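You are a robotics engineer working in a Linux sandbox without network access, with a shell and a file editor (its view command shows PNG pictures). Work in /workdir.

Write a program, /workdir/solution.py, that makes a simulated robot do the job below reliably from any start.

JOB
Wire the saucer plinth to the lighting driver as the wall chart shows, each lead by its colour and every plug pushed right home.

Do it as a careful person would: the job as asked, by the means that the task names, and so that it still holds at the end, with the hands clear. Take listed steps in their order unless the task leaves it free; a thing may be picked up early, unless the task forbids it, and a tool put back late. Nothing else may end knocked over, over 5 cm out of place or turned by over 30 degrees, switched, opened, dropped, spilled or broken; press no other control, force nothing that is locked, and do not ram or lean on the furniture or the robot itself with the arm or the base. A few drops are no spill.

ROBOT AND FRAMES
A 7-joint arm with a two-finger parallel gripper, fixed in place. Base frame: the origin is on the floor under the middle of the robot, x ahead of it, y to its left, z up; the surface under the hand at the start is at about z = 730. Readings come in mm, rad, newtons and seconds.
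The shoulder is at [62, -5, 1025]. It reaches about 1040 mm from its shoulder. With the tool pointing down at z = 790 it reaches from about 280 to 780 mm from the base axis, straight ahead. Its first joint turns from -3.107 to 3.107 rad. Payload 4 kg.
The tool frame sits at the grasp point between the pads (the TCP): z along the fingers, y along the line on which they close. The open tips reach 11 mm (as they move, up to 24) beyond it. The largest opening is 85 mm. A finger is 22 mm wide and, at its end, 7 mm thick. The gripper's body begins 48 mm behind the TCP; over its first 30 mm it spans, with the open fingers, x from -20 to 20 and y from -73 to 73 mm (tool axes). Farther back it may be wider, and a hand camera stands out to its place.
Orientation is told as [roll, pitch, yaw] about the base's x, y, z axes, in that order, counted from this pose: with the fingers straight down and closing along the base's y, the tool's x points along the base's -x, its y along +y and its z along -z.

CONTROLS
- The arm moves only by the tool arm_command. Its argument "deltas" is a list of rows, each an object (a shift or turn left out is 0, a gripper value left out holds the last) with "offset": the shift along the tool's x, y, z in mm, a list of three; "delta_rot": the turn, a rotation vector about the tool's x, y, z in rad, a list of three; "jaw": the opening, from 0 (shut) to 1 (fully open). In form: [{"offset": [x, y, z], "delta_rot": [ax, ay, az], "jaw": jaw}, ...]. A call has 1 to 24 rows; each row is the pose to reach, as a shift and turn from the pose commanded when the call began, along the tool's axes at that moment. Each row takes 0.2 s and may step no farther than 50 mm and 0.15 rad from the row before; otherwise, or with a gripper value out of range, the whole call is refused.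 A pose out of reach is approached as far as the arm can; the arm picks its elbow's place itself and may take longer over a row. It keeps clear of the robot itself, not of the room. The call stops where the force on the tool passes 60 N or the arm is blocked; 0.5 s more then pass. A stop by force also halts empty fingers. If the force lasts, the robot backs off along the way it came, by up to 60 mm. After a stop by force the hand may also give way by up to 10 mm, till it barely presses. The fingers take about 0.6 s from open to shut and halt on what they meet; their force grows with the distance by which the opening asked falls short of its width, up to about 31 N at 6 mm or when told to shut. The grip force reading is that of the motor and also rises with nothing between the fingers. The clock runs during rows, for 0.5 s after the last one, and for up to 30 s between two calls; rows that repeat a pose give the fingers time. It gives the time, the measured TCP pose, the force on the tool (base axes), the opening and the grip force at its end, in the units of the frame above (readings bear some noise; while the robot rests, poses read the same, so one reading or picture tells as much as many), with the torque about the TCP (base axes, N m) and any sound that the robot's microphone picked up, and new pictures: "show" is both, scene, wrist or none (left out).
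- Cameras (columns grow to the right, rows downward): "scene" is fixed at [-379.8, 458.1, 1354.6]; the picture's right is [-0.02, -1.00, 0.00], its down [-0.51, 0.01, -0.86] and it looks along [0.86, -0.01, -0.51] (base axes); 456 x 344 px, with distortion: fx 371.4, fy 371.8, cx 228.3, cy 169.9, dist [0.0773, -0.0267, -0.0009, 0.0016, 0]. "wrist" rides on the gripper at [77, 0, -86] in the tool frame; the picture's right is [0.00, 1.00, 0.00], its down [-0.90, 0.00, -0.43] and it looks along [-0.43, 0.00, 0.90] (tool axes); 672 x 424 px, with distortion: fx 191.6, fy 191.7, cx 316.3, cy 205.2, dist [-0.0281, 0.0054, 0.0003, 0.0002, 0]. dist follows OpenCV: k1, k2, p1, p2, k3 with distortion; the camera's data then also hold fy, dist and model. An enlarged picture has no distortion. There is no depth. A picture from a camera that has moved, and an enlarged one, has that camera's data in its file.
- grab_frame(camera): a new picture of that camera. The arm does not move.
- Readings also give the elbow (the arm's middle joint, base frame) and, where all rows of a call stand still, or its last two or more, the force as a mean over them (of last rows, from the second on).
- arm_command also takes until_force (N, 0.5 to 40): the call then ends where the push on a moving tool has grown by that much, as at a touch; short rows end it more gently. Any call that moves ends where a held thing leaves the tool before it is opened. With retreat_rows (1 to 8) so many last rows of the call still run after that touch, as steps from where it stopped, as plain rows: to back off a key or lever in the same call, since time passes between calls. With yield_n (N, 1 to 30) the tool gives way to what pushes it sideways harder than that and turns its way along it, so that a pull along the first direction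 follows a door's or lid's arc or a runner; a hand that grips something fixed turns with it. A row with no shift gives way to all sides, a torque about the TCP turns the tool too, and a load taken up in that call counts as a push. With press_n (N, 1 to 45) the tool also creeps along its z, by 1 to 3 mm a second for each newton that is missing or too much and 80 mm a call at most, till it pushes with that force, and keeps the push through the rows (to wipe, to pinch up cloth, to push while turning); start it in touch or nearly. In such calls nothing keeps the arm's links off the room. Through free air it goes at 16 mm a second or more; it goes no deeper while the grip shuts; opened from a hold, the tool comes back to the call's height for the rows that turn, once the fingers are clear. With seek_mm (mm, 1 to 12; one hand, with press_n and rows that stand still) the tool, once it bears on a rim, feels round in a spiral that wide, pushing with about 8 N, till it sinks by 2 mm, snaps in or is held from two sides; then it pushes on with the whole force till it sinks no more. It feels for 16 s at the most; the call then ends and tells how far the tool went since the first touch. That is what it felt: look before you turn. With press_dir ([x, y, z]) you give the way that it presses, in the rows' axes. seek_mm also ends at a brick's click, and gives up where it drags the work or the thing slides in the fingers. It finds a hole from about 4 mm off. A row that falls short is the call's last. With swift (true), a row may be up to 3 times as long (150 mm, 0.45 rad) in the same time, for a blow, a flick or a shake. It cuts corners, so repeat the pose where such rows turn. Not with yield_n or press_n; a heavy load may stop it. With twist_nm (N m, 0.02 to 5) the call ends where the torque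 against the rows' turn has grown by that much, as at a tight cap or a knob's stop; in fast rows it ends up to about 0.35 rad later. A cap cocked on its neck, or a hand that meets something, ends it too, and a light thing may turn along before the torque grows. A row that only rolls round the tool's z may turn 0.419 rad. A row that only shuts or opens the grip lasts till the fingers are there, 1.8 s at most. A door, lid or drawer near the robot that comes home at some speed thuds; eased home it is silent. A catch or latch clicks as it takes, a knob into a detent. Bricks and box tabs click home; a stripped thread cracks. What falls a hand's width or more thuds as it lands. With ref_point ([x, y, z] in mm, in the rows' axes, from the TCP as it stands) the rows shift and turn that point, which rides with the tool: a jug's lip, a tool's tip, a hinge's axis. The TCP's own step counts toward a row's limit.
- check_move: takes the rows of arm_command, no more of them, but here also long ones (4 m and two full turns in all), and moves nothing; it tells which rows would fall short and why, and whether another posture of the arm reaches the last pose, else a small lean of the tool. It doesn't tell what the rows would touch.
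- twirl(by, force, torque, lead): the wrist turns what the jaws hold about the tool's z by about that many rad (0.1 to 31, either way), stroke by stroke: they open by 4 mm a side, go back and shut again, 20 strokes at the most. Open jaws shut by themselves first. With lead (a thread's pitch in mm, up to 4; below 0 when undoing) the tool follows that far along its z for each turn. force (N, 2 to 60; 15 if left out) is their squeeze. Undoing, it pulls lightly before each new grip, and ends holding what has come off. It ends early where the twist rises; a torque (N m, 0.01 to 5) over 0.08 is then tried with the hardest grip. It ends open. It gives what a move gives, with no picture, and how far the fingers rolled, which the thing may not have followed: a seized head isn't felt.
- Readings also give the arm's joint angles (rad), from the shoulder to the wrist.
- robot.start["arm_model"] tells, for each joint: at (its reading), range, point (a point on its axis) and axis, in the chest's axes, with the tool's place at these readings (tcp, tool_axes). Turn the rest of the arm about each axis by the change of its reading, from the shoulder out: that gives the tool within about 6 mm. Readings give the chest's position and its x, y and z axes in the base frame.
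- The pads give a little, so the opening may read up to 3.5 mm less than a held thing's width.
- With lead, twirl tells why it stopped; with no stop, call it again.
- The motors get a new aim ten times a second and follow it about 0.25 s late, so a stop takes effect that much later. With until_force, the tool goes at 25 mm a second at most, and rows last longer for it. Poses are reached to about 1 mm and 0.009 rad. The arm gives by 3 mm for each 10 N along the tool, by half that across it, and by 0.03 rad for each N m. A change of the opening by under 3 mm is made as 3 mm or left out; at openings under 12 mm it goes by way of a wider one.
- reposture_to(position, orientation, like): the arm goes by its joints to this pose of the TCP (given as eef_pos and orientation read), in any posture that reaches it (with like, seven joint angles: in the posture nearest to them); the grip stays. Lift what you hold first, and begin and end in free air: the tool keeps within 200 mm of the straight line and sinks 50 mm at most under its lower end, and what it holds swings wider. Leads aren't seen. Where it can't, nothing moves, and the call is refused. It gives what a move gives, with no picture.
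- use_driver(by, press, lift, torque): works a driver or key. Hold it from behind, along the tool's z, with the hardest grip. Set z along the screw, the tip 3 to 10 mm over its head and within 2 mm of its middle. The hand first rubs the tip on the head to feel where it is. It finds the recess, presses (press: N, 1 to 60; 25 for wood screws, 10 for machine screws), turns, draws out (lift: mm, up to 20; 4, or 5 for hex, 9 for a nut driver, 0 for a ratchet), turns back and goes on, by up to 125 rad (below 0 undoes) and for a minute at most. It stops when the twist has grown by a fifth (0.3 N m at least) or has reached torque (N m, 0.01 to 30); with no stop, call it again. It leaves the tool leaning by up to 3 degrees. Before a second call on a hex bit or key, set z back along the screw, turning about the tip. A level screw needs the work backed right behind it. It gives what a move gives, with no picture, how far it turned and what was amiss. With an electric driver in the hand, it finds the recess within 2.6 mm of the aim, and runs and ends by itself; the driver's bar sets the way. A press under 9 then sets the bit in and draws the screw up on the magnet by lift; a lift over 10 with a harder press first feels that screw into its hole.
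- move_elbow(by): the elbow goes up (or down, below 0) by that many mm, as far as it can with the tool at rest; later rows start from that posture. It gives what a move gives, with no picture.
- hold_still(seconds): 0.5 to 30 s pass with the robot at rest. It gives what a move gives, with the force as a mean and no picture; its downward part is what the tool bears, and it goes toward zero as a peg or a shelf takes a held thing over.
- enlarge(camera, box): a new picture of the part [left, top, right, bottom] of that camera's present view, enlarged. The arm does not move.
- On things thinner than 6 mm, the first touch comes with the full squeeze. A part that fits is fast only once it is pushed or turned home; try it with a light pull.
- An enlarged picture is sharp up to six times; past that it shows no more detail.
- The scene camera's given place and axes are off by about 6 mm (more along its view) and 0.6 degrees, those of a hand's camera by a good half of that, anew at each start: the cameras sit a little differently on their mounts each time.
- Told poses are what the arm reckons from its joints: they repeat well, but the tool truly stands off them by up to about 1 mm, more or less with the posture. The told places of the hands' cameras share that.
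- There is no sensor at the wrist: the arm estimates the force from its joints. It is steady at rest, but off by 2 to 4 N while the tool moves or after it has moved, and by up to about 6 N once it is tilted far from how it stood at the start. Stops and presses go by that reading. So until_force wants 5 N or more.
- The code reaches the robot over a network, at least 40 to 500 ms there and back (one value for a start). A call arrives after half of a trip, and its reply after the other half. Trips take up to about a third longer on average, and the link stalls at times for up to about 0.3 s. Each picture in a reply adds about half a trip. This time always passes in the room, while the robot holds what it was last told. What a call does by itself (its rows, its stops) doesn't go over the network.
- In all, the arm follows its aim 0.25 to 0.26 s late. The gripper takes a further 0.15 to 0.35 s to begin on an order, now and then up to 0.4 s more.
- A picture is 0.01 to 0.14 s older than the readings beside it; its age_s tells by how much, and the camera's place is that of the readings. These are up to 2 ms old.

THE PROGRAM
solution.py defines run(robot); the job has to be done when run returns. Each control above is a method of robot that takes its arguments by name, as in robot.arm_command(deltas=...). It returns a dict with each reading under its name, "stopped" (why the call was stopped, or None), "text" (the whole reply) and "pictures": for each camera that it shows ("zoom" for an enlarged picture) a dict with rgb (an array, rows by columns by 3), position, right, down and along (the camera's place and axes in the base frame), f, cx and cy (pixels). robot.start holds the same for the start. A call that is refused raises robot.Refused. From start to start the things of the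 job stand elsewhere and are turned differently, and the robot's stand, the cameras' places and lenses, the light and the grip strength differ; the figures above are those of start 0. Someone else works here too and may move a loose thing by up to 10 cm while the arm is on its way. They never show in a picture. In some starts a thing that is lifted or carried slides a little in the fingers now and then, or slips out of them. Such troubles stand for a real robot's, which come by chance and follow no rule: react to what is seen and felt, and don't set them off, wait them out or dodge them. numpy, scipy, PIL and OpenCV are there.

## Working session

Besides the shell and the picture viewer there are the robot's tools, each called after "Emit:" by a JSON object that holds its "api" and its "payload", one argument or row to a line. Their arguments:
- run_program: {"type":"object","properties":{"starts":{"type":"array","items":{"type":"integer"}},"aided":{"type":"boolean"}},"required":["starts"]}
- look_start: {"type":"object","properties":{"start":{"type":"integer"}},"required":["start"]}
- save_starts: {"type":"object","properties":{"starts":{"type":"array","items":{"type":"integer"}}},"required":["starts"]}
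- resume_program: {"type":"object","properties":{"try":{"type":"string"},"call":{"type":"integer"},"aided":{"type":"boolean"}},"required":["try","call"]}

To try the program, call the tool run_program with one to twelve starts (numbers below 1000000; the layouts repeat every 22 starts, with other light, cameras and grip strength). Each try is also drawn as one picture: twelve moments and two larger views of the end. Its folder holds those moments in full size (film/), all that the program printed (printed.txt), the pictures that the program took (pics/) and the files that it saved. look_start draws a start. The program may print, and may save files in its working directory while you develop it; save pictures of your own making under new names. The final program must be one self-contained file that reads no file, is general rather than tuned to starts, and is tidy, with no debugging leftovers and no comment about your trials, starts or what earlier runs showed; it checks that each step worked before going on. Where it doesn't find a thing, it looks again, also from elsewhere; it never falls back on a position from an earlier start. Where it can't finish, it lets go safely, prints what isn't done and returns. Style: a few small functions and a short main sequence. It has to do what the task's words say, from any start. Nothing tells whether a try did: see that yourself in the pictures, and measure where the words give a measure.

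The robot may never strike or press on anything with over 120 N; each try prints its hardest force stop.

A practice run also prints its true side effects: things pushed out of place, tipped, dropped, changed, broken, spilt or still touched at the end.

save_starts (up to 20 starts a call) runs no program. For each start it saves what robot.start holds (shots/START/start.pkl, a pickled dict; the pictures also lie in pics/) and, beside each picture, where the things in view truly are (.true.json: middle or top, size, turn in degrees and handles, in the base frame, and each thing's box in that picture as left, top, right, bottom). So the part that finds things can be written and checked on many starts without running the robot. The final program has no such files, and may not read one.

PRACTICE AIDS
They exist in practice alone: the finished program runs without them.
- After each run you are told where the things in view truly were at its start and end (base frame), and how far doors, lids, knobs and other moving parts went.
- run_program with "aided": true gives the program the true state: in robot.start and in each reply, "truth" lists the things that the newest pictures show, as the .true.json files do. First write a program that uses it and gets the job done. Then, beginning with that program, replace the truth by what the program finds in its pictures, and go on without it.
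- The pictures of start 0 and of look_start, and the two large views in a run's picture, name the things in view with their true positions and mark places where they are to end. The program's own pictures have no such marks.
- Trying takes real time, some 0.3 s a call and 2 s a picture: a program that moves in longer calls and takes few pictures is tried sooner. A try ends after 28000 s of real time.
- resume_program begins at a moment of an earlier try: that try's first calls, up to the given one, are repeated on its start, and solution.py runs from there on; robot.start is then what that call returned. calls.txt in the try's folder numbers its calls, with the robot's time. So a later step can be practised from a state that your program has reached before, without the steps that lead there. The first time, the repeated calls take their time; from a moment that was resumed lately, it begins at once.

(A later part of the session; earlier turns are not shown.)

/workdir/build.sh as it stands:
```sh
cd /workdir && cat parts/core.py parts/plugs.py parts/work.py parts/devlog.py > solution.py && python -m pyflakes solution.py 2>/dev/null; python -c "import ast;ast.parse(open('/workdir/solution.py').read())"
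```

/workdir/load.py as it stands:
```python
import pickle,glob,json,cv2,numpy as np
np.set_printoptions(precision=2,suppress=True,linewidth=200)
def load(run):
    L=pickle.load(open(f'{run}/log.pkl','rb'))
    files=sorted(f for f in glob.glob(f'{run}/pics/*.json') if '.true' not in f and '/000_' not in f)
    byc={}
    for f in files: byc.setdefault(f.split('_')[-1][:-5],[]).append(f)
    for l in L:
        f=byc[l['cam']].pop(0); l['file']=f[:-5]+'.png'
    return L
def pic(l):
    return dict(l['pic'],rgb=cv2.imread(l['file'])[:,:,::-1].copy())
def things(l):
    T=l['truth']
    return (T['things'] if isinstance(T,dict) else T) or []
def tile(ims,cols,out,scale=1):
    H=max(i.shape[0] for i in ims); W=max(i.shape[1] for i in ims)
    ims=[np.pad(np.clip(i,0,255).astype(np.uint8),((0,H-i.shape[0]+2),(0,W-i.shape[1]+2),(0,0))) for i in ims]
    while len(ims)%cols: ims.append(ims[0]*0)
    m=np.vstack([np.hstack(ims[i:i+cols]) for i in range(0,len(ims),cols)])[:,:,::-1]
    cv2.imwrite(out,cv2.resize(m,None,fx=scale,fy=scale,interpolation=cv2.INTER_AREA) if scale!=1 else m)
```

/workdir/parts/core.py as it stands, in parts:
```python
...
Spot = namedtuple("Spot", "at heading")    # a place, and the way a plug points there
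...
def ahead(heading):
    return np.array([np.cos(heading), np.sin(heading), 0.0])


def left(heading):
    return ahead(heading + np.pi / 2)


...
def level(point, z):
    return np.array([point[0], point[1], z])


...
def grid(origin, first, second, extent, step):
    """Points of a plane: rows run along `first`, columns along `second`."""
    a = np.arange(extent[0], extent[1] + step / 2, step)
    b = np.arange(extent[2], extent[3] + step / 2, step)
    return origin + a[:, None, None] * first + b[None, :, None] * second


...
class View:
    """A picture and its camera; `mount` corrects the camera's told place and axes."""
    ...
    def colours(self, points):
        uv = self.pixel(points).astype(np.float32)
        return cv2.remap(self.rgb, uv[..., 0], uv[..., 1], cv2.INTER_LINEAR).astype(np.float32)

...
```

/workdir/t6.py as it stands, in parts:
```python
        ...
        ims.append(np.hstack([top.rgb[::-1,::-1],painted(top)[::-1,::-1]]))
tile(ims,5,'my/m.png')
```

Emit:
{"api": "run_program", "payload": {
  "starts": [3,6,9],
  "aided": true
}}

```text
start 3: the program ran to its end; ended at 288 s after 196 calls; force stops 0; side effects: none; picture: runs/009_start3/film.png
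truly, at the start (base frame, mm): green lead middle [76.0, 514.0, 733.0]; green plug middle [162.0, 605.0, 736.0], turned -53.0 degrees; green plug middle [186.0, 573.0, 736.0], turned -53.0 degrees; red lead middle [143.0, 409.0, 733.0]; red plug middle [214.0, 510.0, 736.0], turned -50.0 degrees; red plug middle [246.0, 481.0, 736.0], turned -41.0 degrees; white lead middle [207.0, 427.0, 733.0]; white plug middle [316.0, 489.0, 736.0], turned -65.0 degrees; white plug middle [328.0, 453.0, 736.0], turned -71.0 degrees; blue lead middle [273.0, 255.0, 733.0]; blue plug middle [325.0, 372.0, 736.0], turned -33.0 degrees; blue plug middle [352.0, 345.0, 736.0], turned -35.0 degrees; yellow lead middle [301.0, 207.0, 733.0]; yellow plug middle [374.0, 302.0, 736.0], turned -41.0 degrees; yellow plug middle [401.0, 285.0, 736.0], turned -46.0 degrees; spacer middle [474.0, 106.0, 743.0], turned -45.0 degrees
truly, at the end (base frame, mm): green lead middle [290.0, 406.0, 737.0]; green plug middle [187.0, 571.0, 737.0], turned 22.0 degrees; green plug middle [477.0, 362.0, 736.0], turned -82.0 degrees; red lead middle [113.0, 503.0, 733.0]; red plug middle [179.0, 643.0, 736.0], turned -37.0 degrees; red plug middle [245.0, 485.0, 736.0], turned -65.0 degrees; white lead middle [285.0, 411.0, 740.0]; white plug middle [307.0, 543.0, 756.0], turned -45.0 degrees; white plug middle [434.0, 416.0, 756.0], turned -46.0 degrees; blue lead middle [291.0, 445.0, 745.0]; blue plug middle [227.0, 623.0, 756.0], turned -41.0 degrees; blue plug middle [460.0, 390.0, 756.0], turned -49.0 degrees; yellow lead middle [254.0, 369.0, 736.0]; yellow plug middle [365.0, 403.0, 737.0], turned -58.0 degrees; yellow plug middle [348.0, 452.0, 737.0], turned -47.0 degrees; spacer middle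 [520.0, 152.0, 743.0], turned -45.0 degrees

start 6: the program ran to its end; ended at 290 s after 170 calls; force stops 0; side effects: none; picture: runs/009_start6/film.png
truly, at the start (base frame, mm): green lead middle [22.0, 558.0, 733.0]; green plug middle [68.0, 673.0, 736.0], turned -31.0 degrees; green plug middle [103.0, 652.0, 736.0], turned -31.0 degrees; red lead middle [137.0, 447.0, 733.0]; red plug middle [194.0, 557.0, 736.0], turned -37.0 degrees; red plug middle [227.0, 534.0, 736.0], turned -37.0 degrees; white lead middle [174.0, 400.0, 732.0]; white plug middle [253.0, 496.0, 736.0], turned -49.0 degrees; white plug middle [280.0, 466.0, 736.0], turned -49.0 degrees; blue lead middle [257.0, 365.0, 732.0]; blue plug middle [346.0, 452.0, 736.0], turned -55.0 degrees; blue plug middle [369.0, 419.0, 736.0], turned -55.0 degrees; yellow lead middle [358.0, 216.0, 732.0]; yellow plug middle [377.0, 339.0, 736.0], turned -18.0 degrees; yellow plug middle [415.0, 326.0, 736.0], turned -18.0 degrees; spacer middle [484.0, 187.0, 743.0], turned -45.0 degrees
truly, at the end (base frame, mm): green lead middle [302.0, 457.0, 750.0]; green plug middle [244.0, 605.0, 756.0], turned -45.0 degrees; green plug middle [453.0, 398.0, 756.0], turned -45.0 degrees; red lead middle [106.0, 566.0, 738.0]; red plug middle [164.0, 686.0, 756.0], turned -45.0 degrees; red plug middle [233.0, 600.0, 736.0], turned -60.0 degrees; white lead middle [256.0, 438.0, 741.0]; white plug middle [270.0, 578.0, 756.0], turned -48.0 degrees; white plug middle [399.0, 451.0, 756.0], turned -45.0 degrees; blue lead middle [255.0, 368.0, 732.0]; blue plug middle [346.0, 452.0, 736.0], turned -55.0 degrees; blue plug middle [369.0, 420.0, 736.0], turned -56.0 degrees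; yellow lead middle [213.0, 507.0, 748.0]; yellow plug middle [218.0, 632.0, 756.0], turned -44.0 degrees; yellow plug middle [345.0, 505.0, 756.0], turned -46.0 degrees; spacer middle [484.0, 187.0, 743.0], turned -45.0 degrees

start 9: the program ran to its end; ended at 297 s after 202 calls; force stops 0; side effects: none; picture: runs/009_start9/film.png
truly, at the start (base frame, mm): green lead middle [98.0, 512.0, 733.0]; green plug middle [190.0, 596.0, 736.0], turned -57.0 degrees; green plug middle [212.0, 563.0, 736.0], turned -57.0 degrees; red lead middle [182.0, 439.0, 733.0]; red plug middle [261.0, 536.0, 736.0], turned -48.0 degrees; red plug middle [288.0, 506.0, 736.0], turned -48.0 degrees; white lead middle [311.0, 324.0, 732.0]; white plug middle [349.0, 442.0, 736.0], turned -27.0 degrees; white plug middle [384.0, 424.0, 736.0], turned -27.0 degrees; blue lead middle [342.0, 253.0, 732.0]; blue plug middle [413.0, 355.0, 736.0], turned -44.0 degrees; blue plug middle [442.0, 327.0, 736.0], turned -44.0 degrees; yellow lead middle [490.0, 204.0, 732.0]; yellow plug middle [507.0, 324.0, 736.0], turned -12.0 degrees; yellow plug middle [546.0, 316.0, 736.0], turned -12.0 degrees; rover middle [-80.0, 589.0, 746.0], turned -37.0 degrees
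truly, at the end (base frame, mm): green lead middle [400.0, 433.0, 758.0]; green plug middle [351.0, 569.0, 756.0], turned -42.0 degrees; green plug middle [557.0, 362.0, 756.0], turned -48.0 degrees; red lead middle [281.0, 488.0, 738.0]; red plug middle [270.0, 651.0, 756.0], turned -45.0 degrees; red plug middle [456.0, 436.0, 737.0], turned -82.0 degrees; white lead middle [356.0, 405.0, 738.0]; white plug middle [378.0, 543.0, 756.0], turned -45.0 degrees; white plug middle [505.0, 416.0, 756.0], turned -45.0 degrees; blue lead middle [360.0, 448.0, 746.0]; blue plug middle [297.0, 623.0, 756.0], turned -44.0 degrees; blue plug middle [531.0, 389.0, 756.0], turned -46.0 degrees; yellow lead middle [344.0, 391.0, 739.0]; yellow plug middle [415.0, 457.0, 739.0], turned -38.0 degrees; yellow plug middle [451.0, 470.0, 756.0], turned -45.0 degrees; spacer middle [590.0, 152.0, 743.0], turned -45.0 degrees
```

```bash
cd /workdir && for s in 3 6 9; do echo == $s; grep -v '^  ' runs/009_start$s/dbg.txt | grep -v LOOSE | cut -c1-200; done; sed -n '/CHOSE/,/HOME/p' runs/009_start3/dbg.txt | head -22 | cut -c1-250
```

```text
== 3
CAL 30 [ 2.33  2.3  -4.05] [-0.32  0.02 -0.03] rms 0.31 [(array([262.8, 606.6, 757. ]), 45.0), (array([444.1, 425.8, 757. ]), 44.9)]
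CHOSE blue [False, 2, 0, 120.39655643097248] Spot(at=array([352.39, 345.55, 736.5 ]), heading=0.9699999999999998) 0.0
PUSH -0.8017710208902123 snap
HOME Spot(at=array([460.76, 389.03, 757.  ]), heading=0.7850000000000001) Spot(at=array([461.34, 389.37, 757.  ]), heading=0.7838698330689886)
CHOSE blue [False, 1, 0, 256.7306670390524] Spot(at=array([328.68, 389.28, 736.5 ]), heading=0.8300000000000001) 0.0
PUSH -0.3861484375138761 snap
HOME Spot(at=array([225.87, 624.15, 757.  ]), heading=0.7999999999999998) Spot(at=array([226.41, 623.99, 757.  ]), heading=0.7848379295466646)
CHOSE white [False, 2, 1, 59.36210154514104] Spot(at=array([317.07, 490.12, 736.5 ]), heading=0.4450000000000003) 0.0
PUSH 2.0954977506140002 snap
HOME Spot(at=array([306.43, 542.54, 757.  ]), heading=0.7850000000000001) Spot(at=array([306.98, 543.33, 757.  ]), heading=0.7848379295466646)
CHOSE white [False, 1, 1, 113.8646873847] Spot(at=array([328.56, 453.32, 736.5 ]), heading=0.3250000000000002) 0.0
PUSH -0.24854753617532596 snap
HOME Spot(at=array([433.12, 415.38, 757.  ]), heading=0.77) Spot(at=array([434.51, 416.28, 757.  ]), heading=0.7838698330689886)
CHOSE red [False, 2, 2, 145.11069347161745] Spot(at=array([213.72, 509.82, 736.5 ]), heading=0.6900000000000004) 0.75
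PUSH 6.567899470905901 None
HOME None Spot(at=array([199.56, 650.87, 757.  ]), heading=0.7848379295466646)
CHOSE yellow [False, 2, 3, 185.07212189057483] Spot(at=array([400.31, 287.65, 736.5 ]), heading=0.029999999999999805) 0.0
MISSED
CHOSE yellow [False, 2, 3, 186.2696554610199] Spot(at=array([400.36, 286.64, 736.5 ]), heading=0.015000000000000124) 0.0
MISSED
CHOSE yellow [False, 2, 3, 189.06254263476004] Spot(at=array([400.73, 283.82, 736.5 ]), heading=-0.015000000000000124) 0.0
MISSED
CHOSE yellow [False, 2, 3, 207.9049464678019] Spot(at=array([398.89, 264.31, 736.5 ]), heading=-0.1781853071795858) 0.0
MISSED
CHOSE yellow [False, 2, 3, 210.46245313784826] Spot(at=array([398.64, 261.48, 736.5 ]), heading=-0.15818530717958623) 0.0
PUSH 8.999236081516637 None
HOME None Spot(at=array([380.86, 470.1 , 757.  ]), heading=0.7838698330689886)
CHOSE green [False, 2, 4, 369.3732297042597] Spot(at=array([185.95, 573.46, 736.5 ]), heading=0.645) 0.0
PUSH 12.30155245599329 None
HOME Spot(at=array([470.36, 357.74, 757.  ]), heading=0.14000000000000012) Spot(at=array([488.17, 362.45, 757.  ]), heading=0.7838698330689886)
== 6
CAL 30 [ 1.3   1.47 -1.33] [-0.02  0.29  0.1 ] rms 0.2 [(array([228.1, 642.3, 757. ]), 44.9), (array([408.8, 460.9, 757. ]), 44.9)]
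CHOSE white [False, 2, 1, 88.17465989629747] Spot(at=array([254.78, 497.71, 736.5 ]), heading=0.7250000000000001) 0.0
PUSH -1.7720144269315041 snap
HOME Spot(at=array([270.99, 578.  , 757.  ]), heading=0.7850000000000001) Spot(at=array([272.14, 578.9 , 757.  ]), heading=0.7835420680773139)
CHOSE white [False, 1, 1, 118.9096557918721] Spot(at=array([280.3, 466.5, 736.5]), heading=0.7250000000000001) 0.0
PUSH -1.1541593496486948 snap
HOME Spot(at=array([397.58, 450.33, 757.  ]), heading=0.77) Spot(at=array([399.28, 451.33, 757.  ]), heading=0.7833702379870557)
CHOSE red [False, 2, 2, 134.40467426193175] Spot(at=array([194.65, 557.79, 736.5 ]), heading=0.9249999999999998) 0.0
PUSH -0.4996259278671187 snap
HOME Spot(at=array([163.92, 686.14, 757.  ]), heading=0.7850000000000001) Spot(at=array([164.86, 686.58, 757.  ]), heading=0.7835420680773139)
CHOSE yellow [False, 2, 3, 194.3628454553005] Spot(at=array([415.76, 326.98, 736.5 ]), heading=1.245) 0.0
PUSH -1.4944089213050302 snap
HOME Spot(at=array([344.76, 504.98, 757.  ]), heading=0.7850000000000001) Spot(at=array([345.65, 505.17, 757.  ]), heading=0.7833702379870557)
CHOSE yellow [False, 1, 3, 319.1542295922001] Spot(at=array([381.72, 359.27, 736.5 ]), heading=-0.19318530717958637) 0.0
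PUSH 1.9047337442046353 snap
HOME Spot(at=array([217.5 , 632.44, 757.  ]), heading=0.7850000000000001) Spot(at=array([218.5 , 632.74, 757.  ]), heading=0.7835420680773139)
CHOSE green [False, 2, 4, 189.84960883068302] Spot(at=array([ 68.66, 673.72, 736.5 ]), heading=1.0300000000000002) 0.0
PUSH -0.0043508976798911055 snap
HOME Spot(at=array([244.23, 604.98, 757.  ]), heading=0.77) Spot(at=array([245.32, 605.82, 757.  ]), heading=0.7835420680773139)
CHOSE red [True, 1, 2, 156.77979835360094] Spot(at=array([228.22, 536.28, 736.5 ]), heading=0.33999999999999986) 186.25
PUSH -4.751952523889261 None
HOME None Spot(at=array([372.47, 478.25, 757.  ]), heading=0.7833702379870557)
CHOSE green [True, 1, 4, 431.1451622778353] Spot(at=array([106.07, 655.08, 736.5 ]), heading=1.6600000000000001) 74.5
PUSH -0.6013479921827554 snap
HOME Spot(at=array([452.69, 397.49, 757.  ]), heading=0.77) Spot(at=array([452.91, 397.48, 757.  ]), heading=0.7833702379870557)
== 9
CAL 30 [-0.35  3.15 -3.79] [-0.13 -0.03 -0.05] rms 0.24 [(array([332.3, 606.4, 757. ]), 45.0), (array([513.7, 425.9, 757. ]), 45.0)]
CHOSE blue [False, 2, 0, 112.22789195529015] Spot(at=array([442.3 , 328.32, 736.5 ]), heading=0.7999999999999998) 0.0
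PUSH -1.1961983002292798 snap
HOME Spot(at=array([530.59, 389.79, 757.  ]), heading=0.7999999999999998) Spot(at=array([531.03, 389.52, 757.  ]), heading=0.7849625007341795)
CHOSE blue [False, 1, 0, 293.26390111507766] Spot(at=array([413.06, 356.35, 736.5 ]), heading=0.7999999999999998) 0.0
PUSH -3.311180675102404 snap
HOME Spot(at=array([298.05, 625.85, 757.  ]), heading=0.7850000000000001) Spot(at=array([295.93, 623.73, 757.  ]), heading=0.7853351371074436)
CHOSE white [False, 2, 1, 107.17728319332997] Spot(at=array([348.91, 444.96, 736.5 ]), heading=1.0899999999999999) 0.0
PUSH -3.4597772080999514 snap
HOME Spot(at=array([376.38, 542.97, 757.  ]), heading=0.7850000000000001) Spot(at=array([376.53, 543.12, 757.  ]), heading=0.7853351371074436)
CHOSE white [False, 1, 1, 120.3409045138554] Spot(at=array([384.31, 426.48, 736.5 ]), heading=1.0949999999999998) 0.0
PUSH -2.3110570260218872 snap
HOME Spot(at=array([502.92, 414.9 , 757.  ]), heading=0.77) Spot(at=array([504.17, 416.4 , 757.  ]), heading=0.7849625007341795)
CHOSE red [False, 2, 2, 117.52937672016454] Spot(at=array([259.73, 536.15, 736.5 ]), heading=0.7400000000000002) 0.0
PUSH -0.5510710227279305 snap
HOME Spot(at=array([269.76, 652.02, 757.  ]), heading=0.7850000000000001) Spot(at=array([269.06, 650.6 , 757.  ]), heading=0.7853351371074436)
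CHOSE red [False, 1, 2, 202.13427098180148] Spot(at=array([283.76, 503.47, 736.5 ]), heading=0.7250000000000001) 19.5
PUSH -4.768093850510046 None
HOME Spot(at=array([460.61, 433.45, 757.  ]), heading=0.08000000000000007) Spot(at=array([477.31, 443.28, 757.  ]), heading=0.7849625007341795)
CHOSE yellow [False, 2, 3, 182.9949260701024] Spot(at=array([545.39, 317.09, 736.5 ]), heading=1.37) 0.0
PUSH -2.2070450671260913 snap
HOME Spot(at=array([449.46, 469.87, 757.  ]), heading=0.7850000000000001) Spot(at=array([450.46, 470.16, 757.  ]), heading=0.7849625007341795)
CHOSE green [False, 2, 4, 164.39072741464906] Spot(at=array([189.46, 596.23, 736.5 ]), heading=0.5700000000000003) 0.0
PUSH -0.7703737770719638 snap
HOME Spot(at=array([349.08, 570.36, 757.  ]), heading=0.77) Spot(at=array([349.66, 569.99, 757.  ]), heading=0.7853351371074436)
CHOSE green [True, 1, 4, 386.138235004545] Spot(at=array([222.38, 551.61, 736.5 ]), heading=0.6600000000000001) 39.75
PUSH -1.8490139416360218 snap
HOME Spot(at=array([558.05, 363.26, 757.  ]), heading=0.7850000000000001) Spot(at=array([557.89, 362.64, 757.  ]), heading=0.7849625007341795)
CHOSE yellow [True, 1, 3, 316.8542373486725] Spot(at=array([505.64, 338.55, 736.5 ]), heading=0.08999999999999986) 84.75
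PUSH 60.24695606174863 None
HOME None Spot(at=array([322.79, 596.86, 757.  ]), heading=0.7853351371074436)
CHOSE blue [False, 2, 0, 120.39655643097248] Spot(at=array([352.39, 345.55, 736.5 ]), heading=0.9699999999999998) 0.0
  . 25 38.9 [348.4, 339.7, 778.7] [-0.002, -0.21, 0.974] F [-0.9, 1.4, -1.1] w 21.7 0.1 q [2.061, -2.311, -0.333, -0.661]  
  . 26 40.1 [348.3, 339.9, 756.0] [-0.002, -0.208, 0.972] F [0.1, 0.4, -1.8] w 21.7 0.1 q [2.072, -2.255, -0.26, -0.719]  
  . 27 42.0 [348.7, 340.1, 756.3] [-0.002, -0.208, 0.972] F [0.6, 0.4, -1.3] w 13.1 37.4 q [2.07, -2.257, -0.262, -0.717]  
  . 28 43.2 [348.4, 340.6, 816.7] [-0.002, -0.208, 0.972] F [0.3, 0.2, -2.2] w 13.1 37.9 q [2.03, -2.395, -0.463, -0.579]  
  . 29 44.5 [431.7, 359.9, 816.2] [0.0, -0.206, 0.784] F [-0.5, 0.2, -1.4] w 12.7 37.2 q [1.787, -2.454, -0.599, -0.572]  
  . 30 46.2 [446.3, 374.0, 776.6] [-0.002, -0.206, 0.785] F [-0.3, 0.5, -0.1] w 12.7 37.6 q [1.74, -2.426, -0.538, -0.588]  
  pic 31 wrist push index 11
  . 32 49.3 [457.6, 385.0, 776.3] [0.002, -0.194, 0.785] F [-2.6, -3.1, 0.3] w 12.7 38.0 q [1.667, -2.442, -0.599, -0.552] {'stopped': 'stopped in row 11: the force on the tool changed by as much as was ask', 'heard': 'snap', 'stopped in row 11': 'th
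PUSH -0.8017710208902123 snap
  . 33 51.1 [458.0, 385.0, 776.4] [0.002, -0.208, 0.785] F [0.4, 0.4, -0.3] w 22.8 0.1 q [1.682, -2.431, -0.572, -0.564]  
  . 34 52.4 [452.0, 379.7, 815.1] [0.002, -0.208, 0.785] F [-1.3, -0.1, -1.6] w 22.8 0.1 q [1.689, -2.473, -0.644, -0.531]  
  . 35 53.5 [471.6, 400.2, 836.7] [0.004, -0.206, 0.785] F [-1.8, 0.4, -1.5] w 22.8 0.0 q [1.562, -2.508, -0.759, -0.473]  
  pic 36 zoom home index 12
HOME Spot(at=array([460.76, 389.03, 757.  ]), heading=0.7850000000000001) Spot(at=array([461.34, 389.37, 757.  ]), heading=0.7838698330689886)
CHOSE blue [False, 1, 0, 256.7306670390524] Spot(at=array([328.68, 389.28, 736.5 ]), heading=0.8300000000000001) 0.0
  . 43 64.1 [324.3, 384.4, 777.7] [-0.002, -0.208, 0.834] F [0.2, 0.5, 0.4] w 19.9 0.1 q [1.991, -2.368, -0.379, -0.871]  
  . 44 65.3 [324.7, 384.8, 756.3] [0.0, -0.206, 0.833] F [0.1, 0.1, -0.3] w 19.9 0.0 q [1.998, -2.325, -0.318, -0.918]  
  . 45 67.2 [324.6, 384.4, 756.2] [-0.002, -0.206, 0.833] F [0.1, 0.2, -0.2] w 12.7 38.0 q [1.998, -2.325, -0.316, -0.918]  
  . 46 68.5 [324.4, 384.6, 816.4] [-0.002, -0.208, 0.833] F [-1.0, 1.0, -0.5] w 12.7 37.6 q [1.962, -2.438, -0.497, -0.798]  
  . 47 70.8 [196.7, 594.6, 816.6] [0.0, -0.212, 0.787] F [-0.6, 0.3, -1.5] w 12.7 37.8 q [1.4, -2.51, -0.843, -1.056]  
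  . 48 72.5 [211.6, 608.8, 776.8] [0.0, -0.212, 0.787] F [-1.3, 1.6, -0.5] w 12.7 37.4 q [1.349, -2.48, -0.803, -1.051]  
```

```bash
cd /workdir && cat > seq.py <<'EOF'
# sequence of stitched overviews of one run
from load import *
import sys
exec(open('parts/core.py').read())
run=sys.argv[1]; L=load(run)
O=[(i,l) for i,l in enumerate(L) if l['tag'] in('over','end') and l['cam']=='zoom']
sel=slice(*[int(x) if x else None for x in sys.argv[2].split(':')]) if len(sys.argv)>2 else slice(None)
ims=[]
for (i,a),(j,b) in list(zip(O[::2],O[1::2]))[sel]:
    d,p=[Spot(*x) for x in a['hand']['boxes']]
    pts=grid(level((d.at+p.at)/2,736),-ahead(d.heading),-left(d.heading),(-30,330,-340,340),1.3)
    A=View(pic(a),a['hand']['mount']).colours(pts); B=View(pic(b),b['hand']['mount']).colours(pts)
    w=A.shape[1]//2; im=np.ascontiguousarray(np.hstack([A[:,:w],B[:,w:]]).astype(np.uint8))
    cv2.putText(im,f"{i} n{a['n']}",(4,im.shape[0]-8),0,0.5,(255,0,255),2); ims.append(im)
tile(ims,3,'my/m.png')
EOF
python seq.py runs/009_start3
```

```text
(no output)
```

View /workdir/my/m.png

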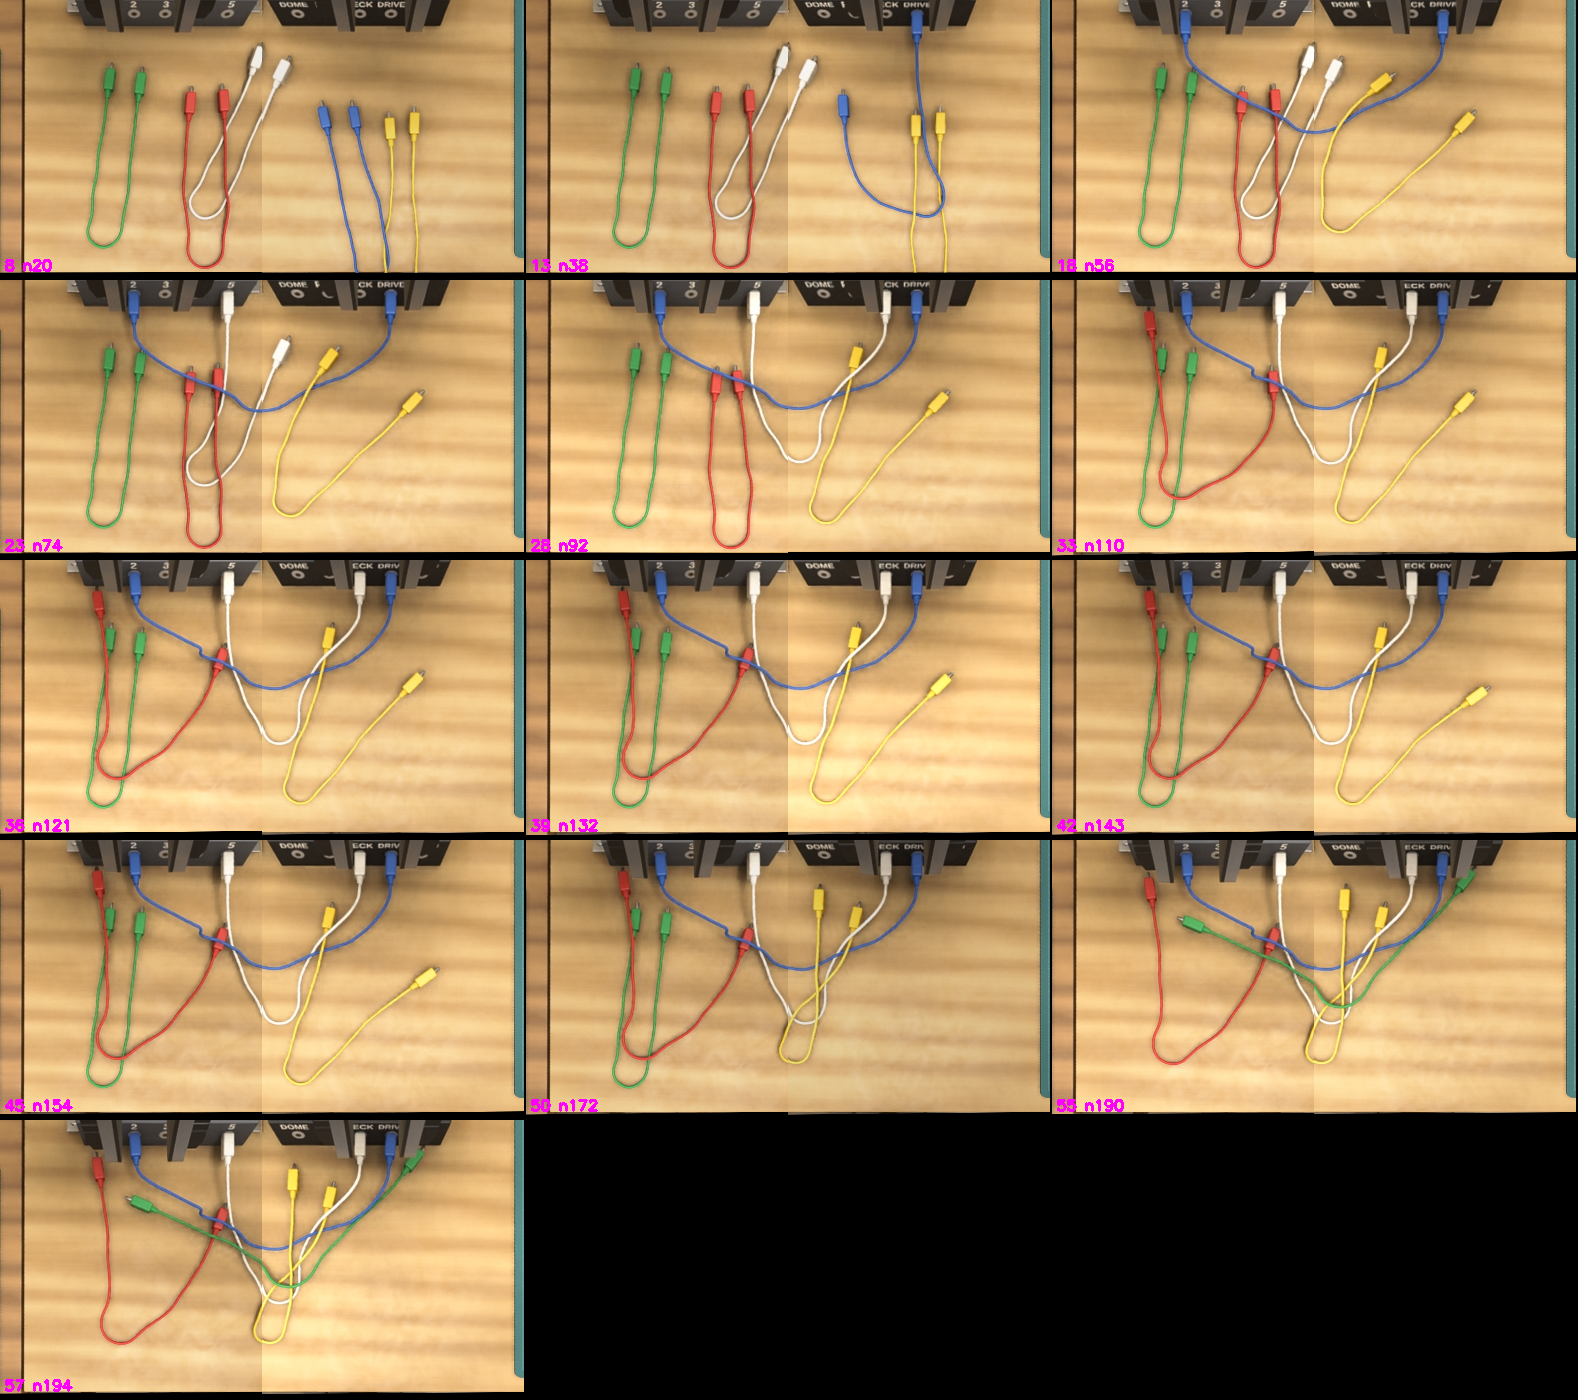

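```bash
cd /workdir && awk '/CHOSE red/,0' runs/009_start3/dbg.txt | grep -v LOOSE | sed "s/'stopped': 'stopped in row [0-9]*: the force on the tool changed by as much as was ask'/STOP/; s/'stopped in row.*//" | cut -c1-170 | head -90
```

```text
CHOSE red [False, 2, 2, 145.11069347161745] Spot(at=array([213.72, 509.82, 736.5 ]), heading=0.6900000000000004) 0.75
  . 97 141.3 [210.2, 505.5, 778.8] [0.0, -0.208, 0.69] F [-0.7, -0.4, -1.3] w 19.9 0.1 q [1.738, -2.424, -0.599, -1.267]  
  . 98 142.6 [209.4, 506.7, 758.6] [0.003, -0.211, 0.69] F [-2.4, 1.1, 3.5] w 19.9 0.5 q [1.747, -2.391, -0.548, -1.304]  
  . 99 144.4 [209.7, 506.3, 758.2] [0.005, -0.215, 0.691] F [-1.4, 1.3, 2.9] w 13.1 37.5 q [1.754, -2.386, -0.539, -1.307]  
  . 100 146.3 [208.2, 508.6, 815.7] [0.011, -0.211, 0.696] F [-0.3, 3.8, -2.2] w 13.1 38.4 q [1.717, -2.463, -0.677, -1.213] {'stopped': 
  . 101 147.8 [169.2, 623.4, 818.2] [0.011, -0.216, 0.791] F [0.5, 0.0, -0.2] w 13.1 38.0 q [1.304, -2.475, -0.902, -1.1]  
  . 102 150.2 [182.7, 637.9, 777.9] [0.009, -0.214, 0.789] F [-0.8, 0.6, -0.6] w 13.1 38.1 q [1.248, -2.449, -0.869, -1.091]  
  pic 103 wrist push index 31
  . 104 153.0 [186.5, 645.4, 776.1] [0.0, -0.183, 0.798] F [-1.7, -0.3, -0.5] w 12.7 37.8 q [1.166, -2.466, -0.937, -1.033] {STOP, 
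PUSH 6.567899470905901 None
  . 105 154.5 [183.0, 648.8, 775.5] [0.0, -0.183, 0.798] F [-1.5, 0.4, -0.2] w 22.8 0.1 q [1.152, -2.468, -0.944, -1.035]  
  . 106 155.9 [178.2, 644.4, 814.5] [0.0, -0.183, 0.798] F [0.3, 1.2, -0.3] w 22.8 0.0 q [1.154, -2.485, -1.005, -1.025]  
  . 107 157.1 [207.4, 666.6, 835.2] [0.0, -0.181, 0.798] F [0.7, 0.5, -0.4] w 22.8 0.0 q [0.991, -2.501, -1.112, -0.923]  
  pic 108 zoom home index 32
HOME None Spot(at=array([199.56, 650.87, 757.  ]), heading=0.7848379295466646)
  . 109 159.5 [149.9, 530.2, 992.8] [0.002, 0.023, 0.801] F [0.5, 0.8, -1.3] w 19.9 0.0 q [1.182, -2.738, -1.417, -0.885]  
  pic 110 zoom over index 33
  . 111 162.6 [364.9, 321.0, 994.0] [0.005, 0.022, 0.801] F [-0.3, 0.7, 0.0] w 19.9 0.0 q [1.538, -2.826, -1.272, -0.302]  
  pic 112 zoom over index 34
  . 113 164.9 [415.7, 295.6, 818.3] [-0.019, -0.188, 0.047] F [0.8, 0.5, -0.1] w 19.9 0.2 q [1.904, -2.564, -0.595, -1.243]  
  pic 114 zoom near index 35
CHOSE yellow [False, 2, 3, 185.07212189057483] Spot(at=array([400.31, 287.65, 736.5 ]), heading=0.029999999999999805) 0.0
  . 115 166.3 [395.2, 294.5, 780.1] [-0.019, -0.19, 0.049] F [0.4, 0.7, 0.5] w 19.9 0.1 q [1.984, -2.487, -0.463, -1.368]  
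  . 116 167.6 [393.8, 294.0, 767.6] [-0.026, -0.192, 0.051] F [-2.2, -2.5, 22.3] w 20.3 2.6 q [1.988, -2.463, -0.436, -1.398]  
  . 117 169.4 [393.9, 293.5, 768.0] [-0.021, -0.194, 0.051] F [-2.6, -2.9, 22.6] w 0.0 27.6 q [1.997, -2.459, -0.424, -1.401]  
MISSED
  . 118 170.9 [394.7, 299.7, 769.7] [-0.021, -0.194, 0.051] F [0.8, 0.3, 0.7] w 22.8 0.0 q [1.979, -2.466, -0.442, -1.4]  
  . 119 172.2 [386.2, 300.3, 809.5] [-0.021, -0.195, 0.051] F [1.9, -0.3, -1.0] w 22.8 0.1 q [1.974, -2.538, -0.541, -1.339]  
  . 120 175.0 [150.0, 531.0, 993.4] [-0.004, 0.025, 0.796] F [0.1, -0.1, -0.5] w 19.9 0.0 q [1.173, -2.744, -1.424, -0.887]  
  pic 121 zoom over index 36
  . 122 178.2 [364.8, 321.2, 993.5] [0.004, 0.021, 0.794] F [0.9, 1.5, -0.8] w 19.9 0.2 q [1.539, -2.829, -1.267, -0.304]  
  pic 123 zoom over index 37
  . 124 180.7 [415.6, 293.8, 818.0] [-0.019, -0.19, 0.019] F [1.1, 0.7, -1.4] w 19.9 0.0 q [1.908, -2.574, -0.592, -1.264]  
  pic 125 zoom near index 38
CHOSE yellow [False, 2, 3, 186.2696554610199] Spot(at=array([400.36, 286.64, 736.5 ]), heading=0.015000000000000124) 0.0
  . 126 182.1 [394.6, 293.4, 780.0] [-0.017, -0.194, 0.026] F [0.6, -0.5, 0.3] w 19.9 0.1 q [1.99, -2.52, -0.45, -1.361]  
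  . 127 183.3 [395.0, 293.4, 767.7] [-0.021, -0.196, 0.028] F [-1.4, -2.8, 20.3] w 20.3 1.8 q [1.991, -2.498, -0.419, -1.389]  
  . 128 185.4 [395.0, 300.8, 766.9] [0.002, -0.194, 0.031] F [-0.1, 6.4, 18.1] w 0.0 30.8 q [1.991, -2.498, -0.4, -1.384]  
MISSED
  . 129 186.9 [395.3, 307.4, 768.3] [-0.016, -0.188, 0.026] F [1.3, -0.2, -0.2] w 22.8 0.0 q [1.955, -2.515, -0.45, -1.382]  
  . 130 188.1 [388.0, 307.8, 808.0] [-0.016, -0.188, 0.026] F [0.7, 0.4, -1.7] w 22.8 0.0 q [1.948, -2.566, -0.552, -1.339]  
  . 131 191.0 [150.2, 531.4, 992.6] [-0.004, 0.021, 0.797] F [1.5, -0.2, -0.5] w 19.9 0.0 q [1.175, -2.751, -1.421, -0.88]  
  pic 132 zoom over index 39
  . 133 194.1 [365.0, 321.5, 993.9] [0.002, 0.026, 0.797] F [0.4, 1.9, -0.5] w 19.9 0.0 q [1.534, -2.84, -1.272, -0.291]  
  pic 134 zoom over index 40
  . 135 196.7 [416.8, 290.2, 817.7] [-0.019, -0.19, 0.0] F [0.3, 1.0, 0.2] w 19.9 0.1 q [1.911, -2.594, -0.585, -1.257]  
  pic 136 zoom near index 41
CHOSE yellow [False, 2, 3, 189.06254263476004] Spot(at=array([400.73, 283.82, 736.5 ]), heading=-0.015000000000000124) 0.0
  . 137 198.1 [394.8, 290.2, 779.9] [-0.019, -0.19, 0.003] F [-0.7, 0.7, -0.6] w 19.9 0.0 q [1.99, -2.552, -0.449, -1.353]  
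  . 138 199.3 [395.3, 290.6, 767.1] [-0.023, -0.194, 0.004] F [-1.5, -1.1, 19.5] w 20.3 1.7 q [1.993, -2.529, -0.415, -1.381]  
  . 139 201.2 [395.2, 290.2, 757.7] [-0.017, -0.19, -0.002] F [-0.8, 0.4, -0.7] w 0.0 30.5 q [2.0, -2.52, -0.386, -1.395]  
MISSED
  . 140 202.7 [395.6, 296.3, 758.9] [-0.017, -0.19, 0.0] F [1.3, -0.1, -0.3] w 22.8 0.1 q [1.983, -2.525, -0.401, -1.395]  
  . 141 203.9 [388.4, 296.9, 799.0] [-0.017, -0.19, -0.002] F [0.3, -0.6, -1.0] w 22.8 0.0 q [1.979, -2.573, -0.506, -1.353]  
  . 142 207.0 [149.5, 530.6, 993.4] [-0.005, 0.026, 0.801] F [-0.4, 1.0, -1.2] w 19.9 0.0 q [1.171, -2.766, -1.422, -0.866]  
  pic 143 zoom over index 42
  . 144 210.2 [364.8, 321.3, 993.3] [0.002, 0.023, 0.798] F [-0.4, 1.0, -0.3] w 19.9 0.1 q [1.539, -2.852, -1.264, -0.281]  
  pic 145 zoom over index 43
  . 146 213.0 [414.6, 268.9, 819.2] [-0.018, -0.199, -0.15] F [1.5, 0.6, -0.7] w 19.9 0.1 q [1.95, -2.621, -0.574, -1.368]  
  pic 147 zoom near index 44
CHOSE yellow [False, 2, 3, 207.9049464678019] Spot(at=array([398.89, 264.31, 736.5 ]), heading=-0.1781853071795858) 0.0
  . 148 214.4 [393.6, 271.6, 779.7] [-0.025, -0.195, -0.162] F [-0.5, 0.8, -0.5] w 19.9 0.0 q [2.011, -2.59, -0.454, -1.471]  
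  . 149 215.7 [393.3, 272.8, 767.5] [-0.025, -0.197, -0.162] F [-1.4, -0.9, 19.6] w 20.3 2.0 q [2.014, -2.573, -0.421, -1.497]  
  . 150 217.7 [393.0, 269.9, 768.1] [-0.023, -0.197, -0.164] F [-3.3, -4.8, 22.6] w 0.0 28.1 q [2.023, -2.569, -0.414, -1.497]  
MISSED
  . 151 219.2 [393.8, 276.4, 769.7] [-0.023, -0.197, -0.164] F [0.6, 0.2, -0.1] w 22.8 0.0 q [2.007, -2.576, -0.431, -1.497]  
  . 152 220.4 [386.2, 278.7, 809.6] [-0.023, -0.197, -0.164] F [-0.9, 0.3, -1.7] w 22.8 0.1 q [1.993, -2.621, -0.543, -1.457]  
  . 153 223.5 [149.4, 531.4, 993.7] [-0.002, 0.023, 0.794] F [-0.2, 0.4, -1.2] w 19.9 0.1 q [1.175, -2.779, -1.414, -0.866]  
  pic 154 zoom over index 45
  . 155 226.6 [364.8, 321.2, 993.5] [0.004, 0.022, 0.794] F [-0.5, 0.1, -1.0] w 19.9 0.1 q [1.541, -2.862, -1.26, -0.276]  
  pic 156 zoom over index 46
  . 157 229.4 [414.0, 266.4, 818.6] [-0.021, -0.193, -0.147] F [0.8, 0.0, 0.6] w 19.9 0.0 q [1.951, -2.634, -0.574, -1.349]  
  pic 158 zoom near index 47
CHOSE yellow [False, 2, 3, 210.46245313784826] Spot(at=array([398.64, 261.48, 736.5 ]), heading=-0.15818530717958623) 0.0
  . 159 230.8 [393.5, 269.3, 780.2] [-0.023, -0.194, -0.145] F [0.3, 0.4, 0.2] w 19.9 0.0 q [2.021, -2.597, -0.442, -1.443]  
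  . 160 232.0 [392.9, 269.3, 757.9] [-0.021, -0.194, -0.145] F [0.3, 0.4, -0.2] w 19.9 0.0 q [2.032, -2.567, -0.377, -1.482]  
  . 161 233.9 [392.8, 269.1, 758.9] [-0.023, -0.194, -0.145] F [0.4, 0.5, -0.5] w 13.1 37.6 q [2.032, -2.569, -0.379, -1.48]  
  . 162 235.3 [393.9, 269.8, 818.7] [-0.021, -0.194, -0.145] F [0.5, 0.2, -0.7] w 13.1 38.0 q [1.991, -2.639, -0.557, -1.388]  
  . 163 237.4 [350.4, 447.9, 815.8] [-0.002, -0.181, 0.798] F [-0.6, -0.3, -1.7] w 13.1 37.7 q [1.696, -2.508, -0.674, -0.744]  
  . 164 239.0 [364.1, 461.0, 775.7] [-0.002, -0.183, 0.794] F [-0.2, -0.6, 0.6] w 13.1 38.5 q [1.656, -2.461, -0.618, -0.768]  
  pic 165 wrist push index 48
  . 166 241.4 [365.5, 463.5, 773.7] [-0.007, -0.152, 0.798] F [-0.9, -1.5, 1.3] w 13.1 37.6 q [1.609, -2.478, -0.675, -0.737] {'stopped': 
PUSH 8.999236081516637 None
  . 167 242.8 [361.2, 467.8, 770.4] [-0.005, -0.152, 0.797] F [0.1, -1.1, 0.1] w 22.8 0.0 q [1.606, -2.475, -0.672, -0.75]  
  . 168 244.2 [357.1, 464.2, 809.6] [-0.005, -0.152, 0.797] F [-0.9, 0.3, -1.7] w 22.8 0.1 q [1.604, -2.512, -0.747, -0.721]  
  . 169 245.3 [388.8, 487.8, 831.3] [-0.005, -0.148, 0.797] F [0.7, -0.1, -1.5] w 22.8 0.1 q [1.435, -2.543, -0.878, -0.628]  
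  pic 170 zoom home index 49
HOME None Spot(at=array([380.86, 470.1 , 757.  ]), heading=0.7838698330689886)
  . 171 248.9 [151.7, 535.2, 992.7] [-0.005, 0.059, 0.796] F [-0.3, 0.5, -0.7] w 19.9 0.0 q [1.11, -2.761, -1.477, -0.86]  
  pic 172 zoom over index 50
```

```bash
cd /workdir && grep -h "'stopped'" runs/009_start*/dbg.txt | sed "s/.*'stopped': '//; s/row [0-9]*//" | cut -c1-110 | sort | uniq -c; cat > show.py <<'EOF'
from load import *
import sys
ims=[]
for a in sys.argv[2:]:
    run,idx=a.split(':'); L=load('runs/'+run)
    for i in idx.split(','):
        l=L[int(i)]; im=pic(l)['rgb']; cv2.putText(im,f"{run} {i} {l['tag']}",(4,20),0,0.7,(255,0,255),2); ims.append(im)
tile(ims,int(sys.argv[1]),'my/m.png',min(1,1500/(674*int(sys.argv[1]))))
EOF
grep -A1 'pic.*near' runs/009_start6/dbg.txt | grep -B1 'CHOSE.*True' | cut -c1-80;  grep -A1 'pic.*near' runs/009_start9/dbg.txt | grep -B1 'CHOSE.*\(True\|red\)' | cut -c1-80; grep LOOSE runs/009_start6/dbg.txt | head -1
```

```text
      1 stopped in : the arm was blocked; the commanded pose is now the ', 'stops so far': '2', 'stopped in row 11': '
      1 stopped in : the arm was blocked; the commanded pose is now the m', 'stops so far': '1', 'stopped in row 9': '
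      4 stopped in : the force on the tool changed by as much as was ask', 'heard': 'snap', 'stopped in row 10': 'the 
      8 stopped in : the force on the tool changed by as much as was ask', 'heard': 'snap', 'stopped in row 11': 'the 
      7 stopped in : the force on the tool changed by as much as was ask', 'heard': 'snap', 'stopped in row 12': 'the 
      1 stopped in : the force on the tool changed by as much as was ask', 'stopped in row 10': 'the force on the tool
      1 stopped in : the force on the tool changed by as much as was ask', 'stopped in row 11': 'the force on the tool
      1 stopped in : the force on the tool changed by as much as was ask', 'stopped in row 12': 'the force on the tool
      2 stopped in : the force on the tool changed by as much as was aske', 'stopped in row 7': 'the force on the tool
      1 stopped in : the force on the tool changed by as much as was aske', 'stops so far': '2', 'stopped in row 6': '
      2 stopped in : the held thing left the tool; the commanded pose is ', 'stopped in row 3': 'the held thing left t
      1 stopped in : the held thing left the tool; the commanded pose is ', 'stopped in row 5': 'the held thing left t
      1 stopped in : the held thing left the tool; the commanded pose is ', 'stops so far': '2', 'stopped in row 3': '
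  pic 132 zoom near index 40
CHOSE red [True, 1, 2, 156.77979835360094] Spot(at=array([228.22, 536.28, 736.5 
--
  pic 150 zoom near index 45
CHOSE green [True, 1, 4, 431.1451622778353] Spot(at=array([106.07, 655.08, 736.5
  pic 96 zoom near index 30
CHOSE red [False, 2, 2, 117.52937672016454] Spot(at=array([259.73, 536.15, 736.5
--
  pic 114 zoom near index 35
CHOSE red [False, 1, 2, 202.13427098180148] Spot(at=array([283.76, 503.47, 736.5
--
  pic 168 zoom near index 50
CHOSE green [True, 1, 4, 386.138235004545] Spot(at=array([222.38, 551.61, 736.5 
--
  pic 186 zoom near index 55
CHOSE yellow [True, 1, 3, 316.8542373486725] Spot(at=array([505.64, 338.55, 736.
LOOSE [('red', array([227., 533.]), 8, 0), ('red', array([195., 557.]), 7, 0), ('green', array([ 69., 673.]), 16, 0), ('green', array([103., 653.]), 15, 0), ('white', array([257., 495.]), -8, 0), ('white', array([283., 465.]), -8, 0), ('yellow', array([417., 325.]), 24, 0), ('yellow', array([378., 338.]), 26, 0)]
```

```bash
cd /workdir && python show.py 3 009_start3:30,31 009_start6:40,45,9 009_start9:35,36,50,55; grep -B3 -A3 "left the tool" runs/009_start3/calls.txt | cut -c1-400 | head; head -c 600 runs/009_start3/calls.txt
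```

```text
1 1.3 s arm_command
2 11.4 s reposture_to
3 13.2 s arm_command
4 13.3 s enlarge
5 15.7 s arm_command
6 15.9 s enlarge
7 17.7 s arm_command
8 17.9 s enlarge
9 19.6 s arm_command
10 19.8 s enlarge
11 21.7 s arm_command
12 21.9 s enlarge
13 24.7 s arm_command
14 24.8 s enlarge
15 26.6 s arm_command
16 26.8 s enlarge
17 28.6 s arm_command
18 28.7 s enlarge
19 31.4 s arm_command
20 31.6 s enlarge
21 34.7 s arm_command
22 34.8 s enlarge
23 37.5 s arm_command
24 37.6 s enlarge
25 38.9 s arm_command
26 40.1 s arm_command
27 42.0 s arm_command
28 43.2 s arm_command
29 44.5 s arm_command
30 46.2 s arm_c
```

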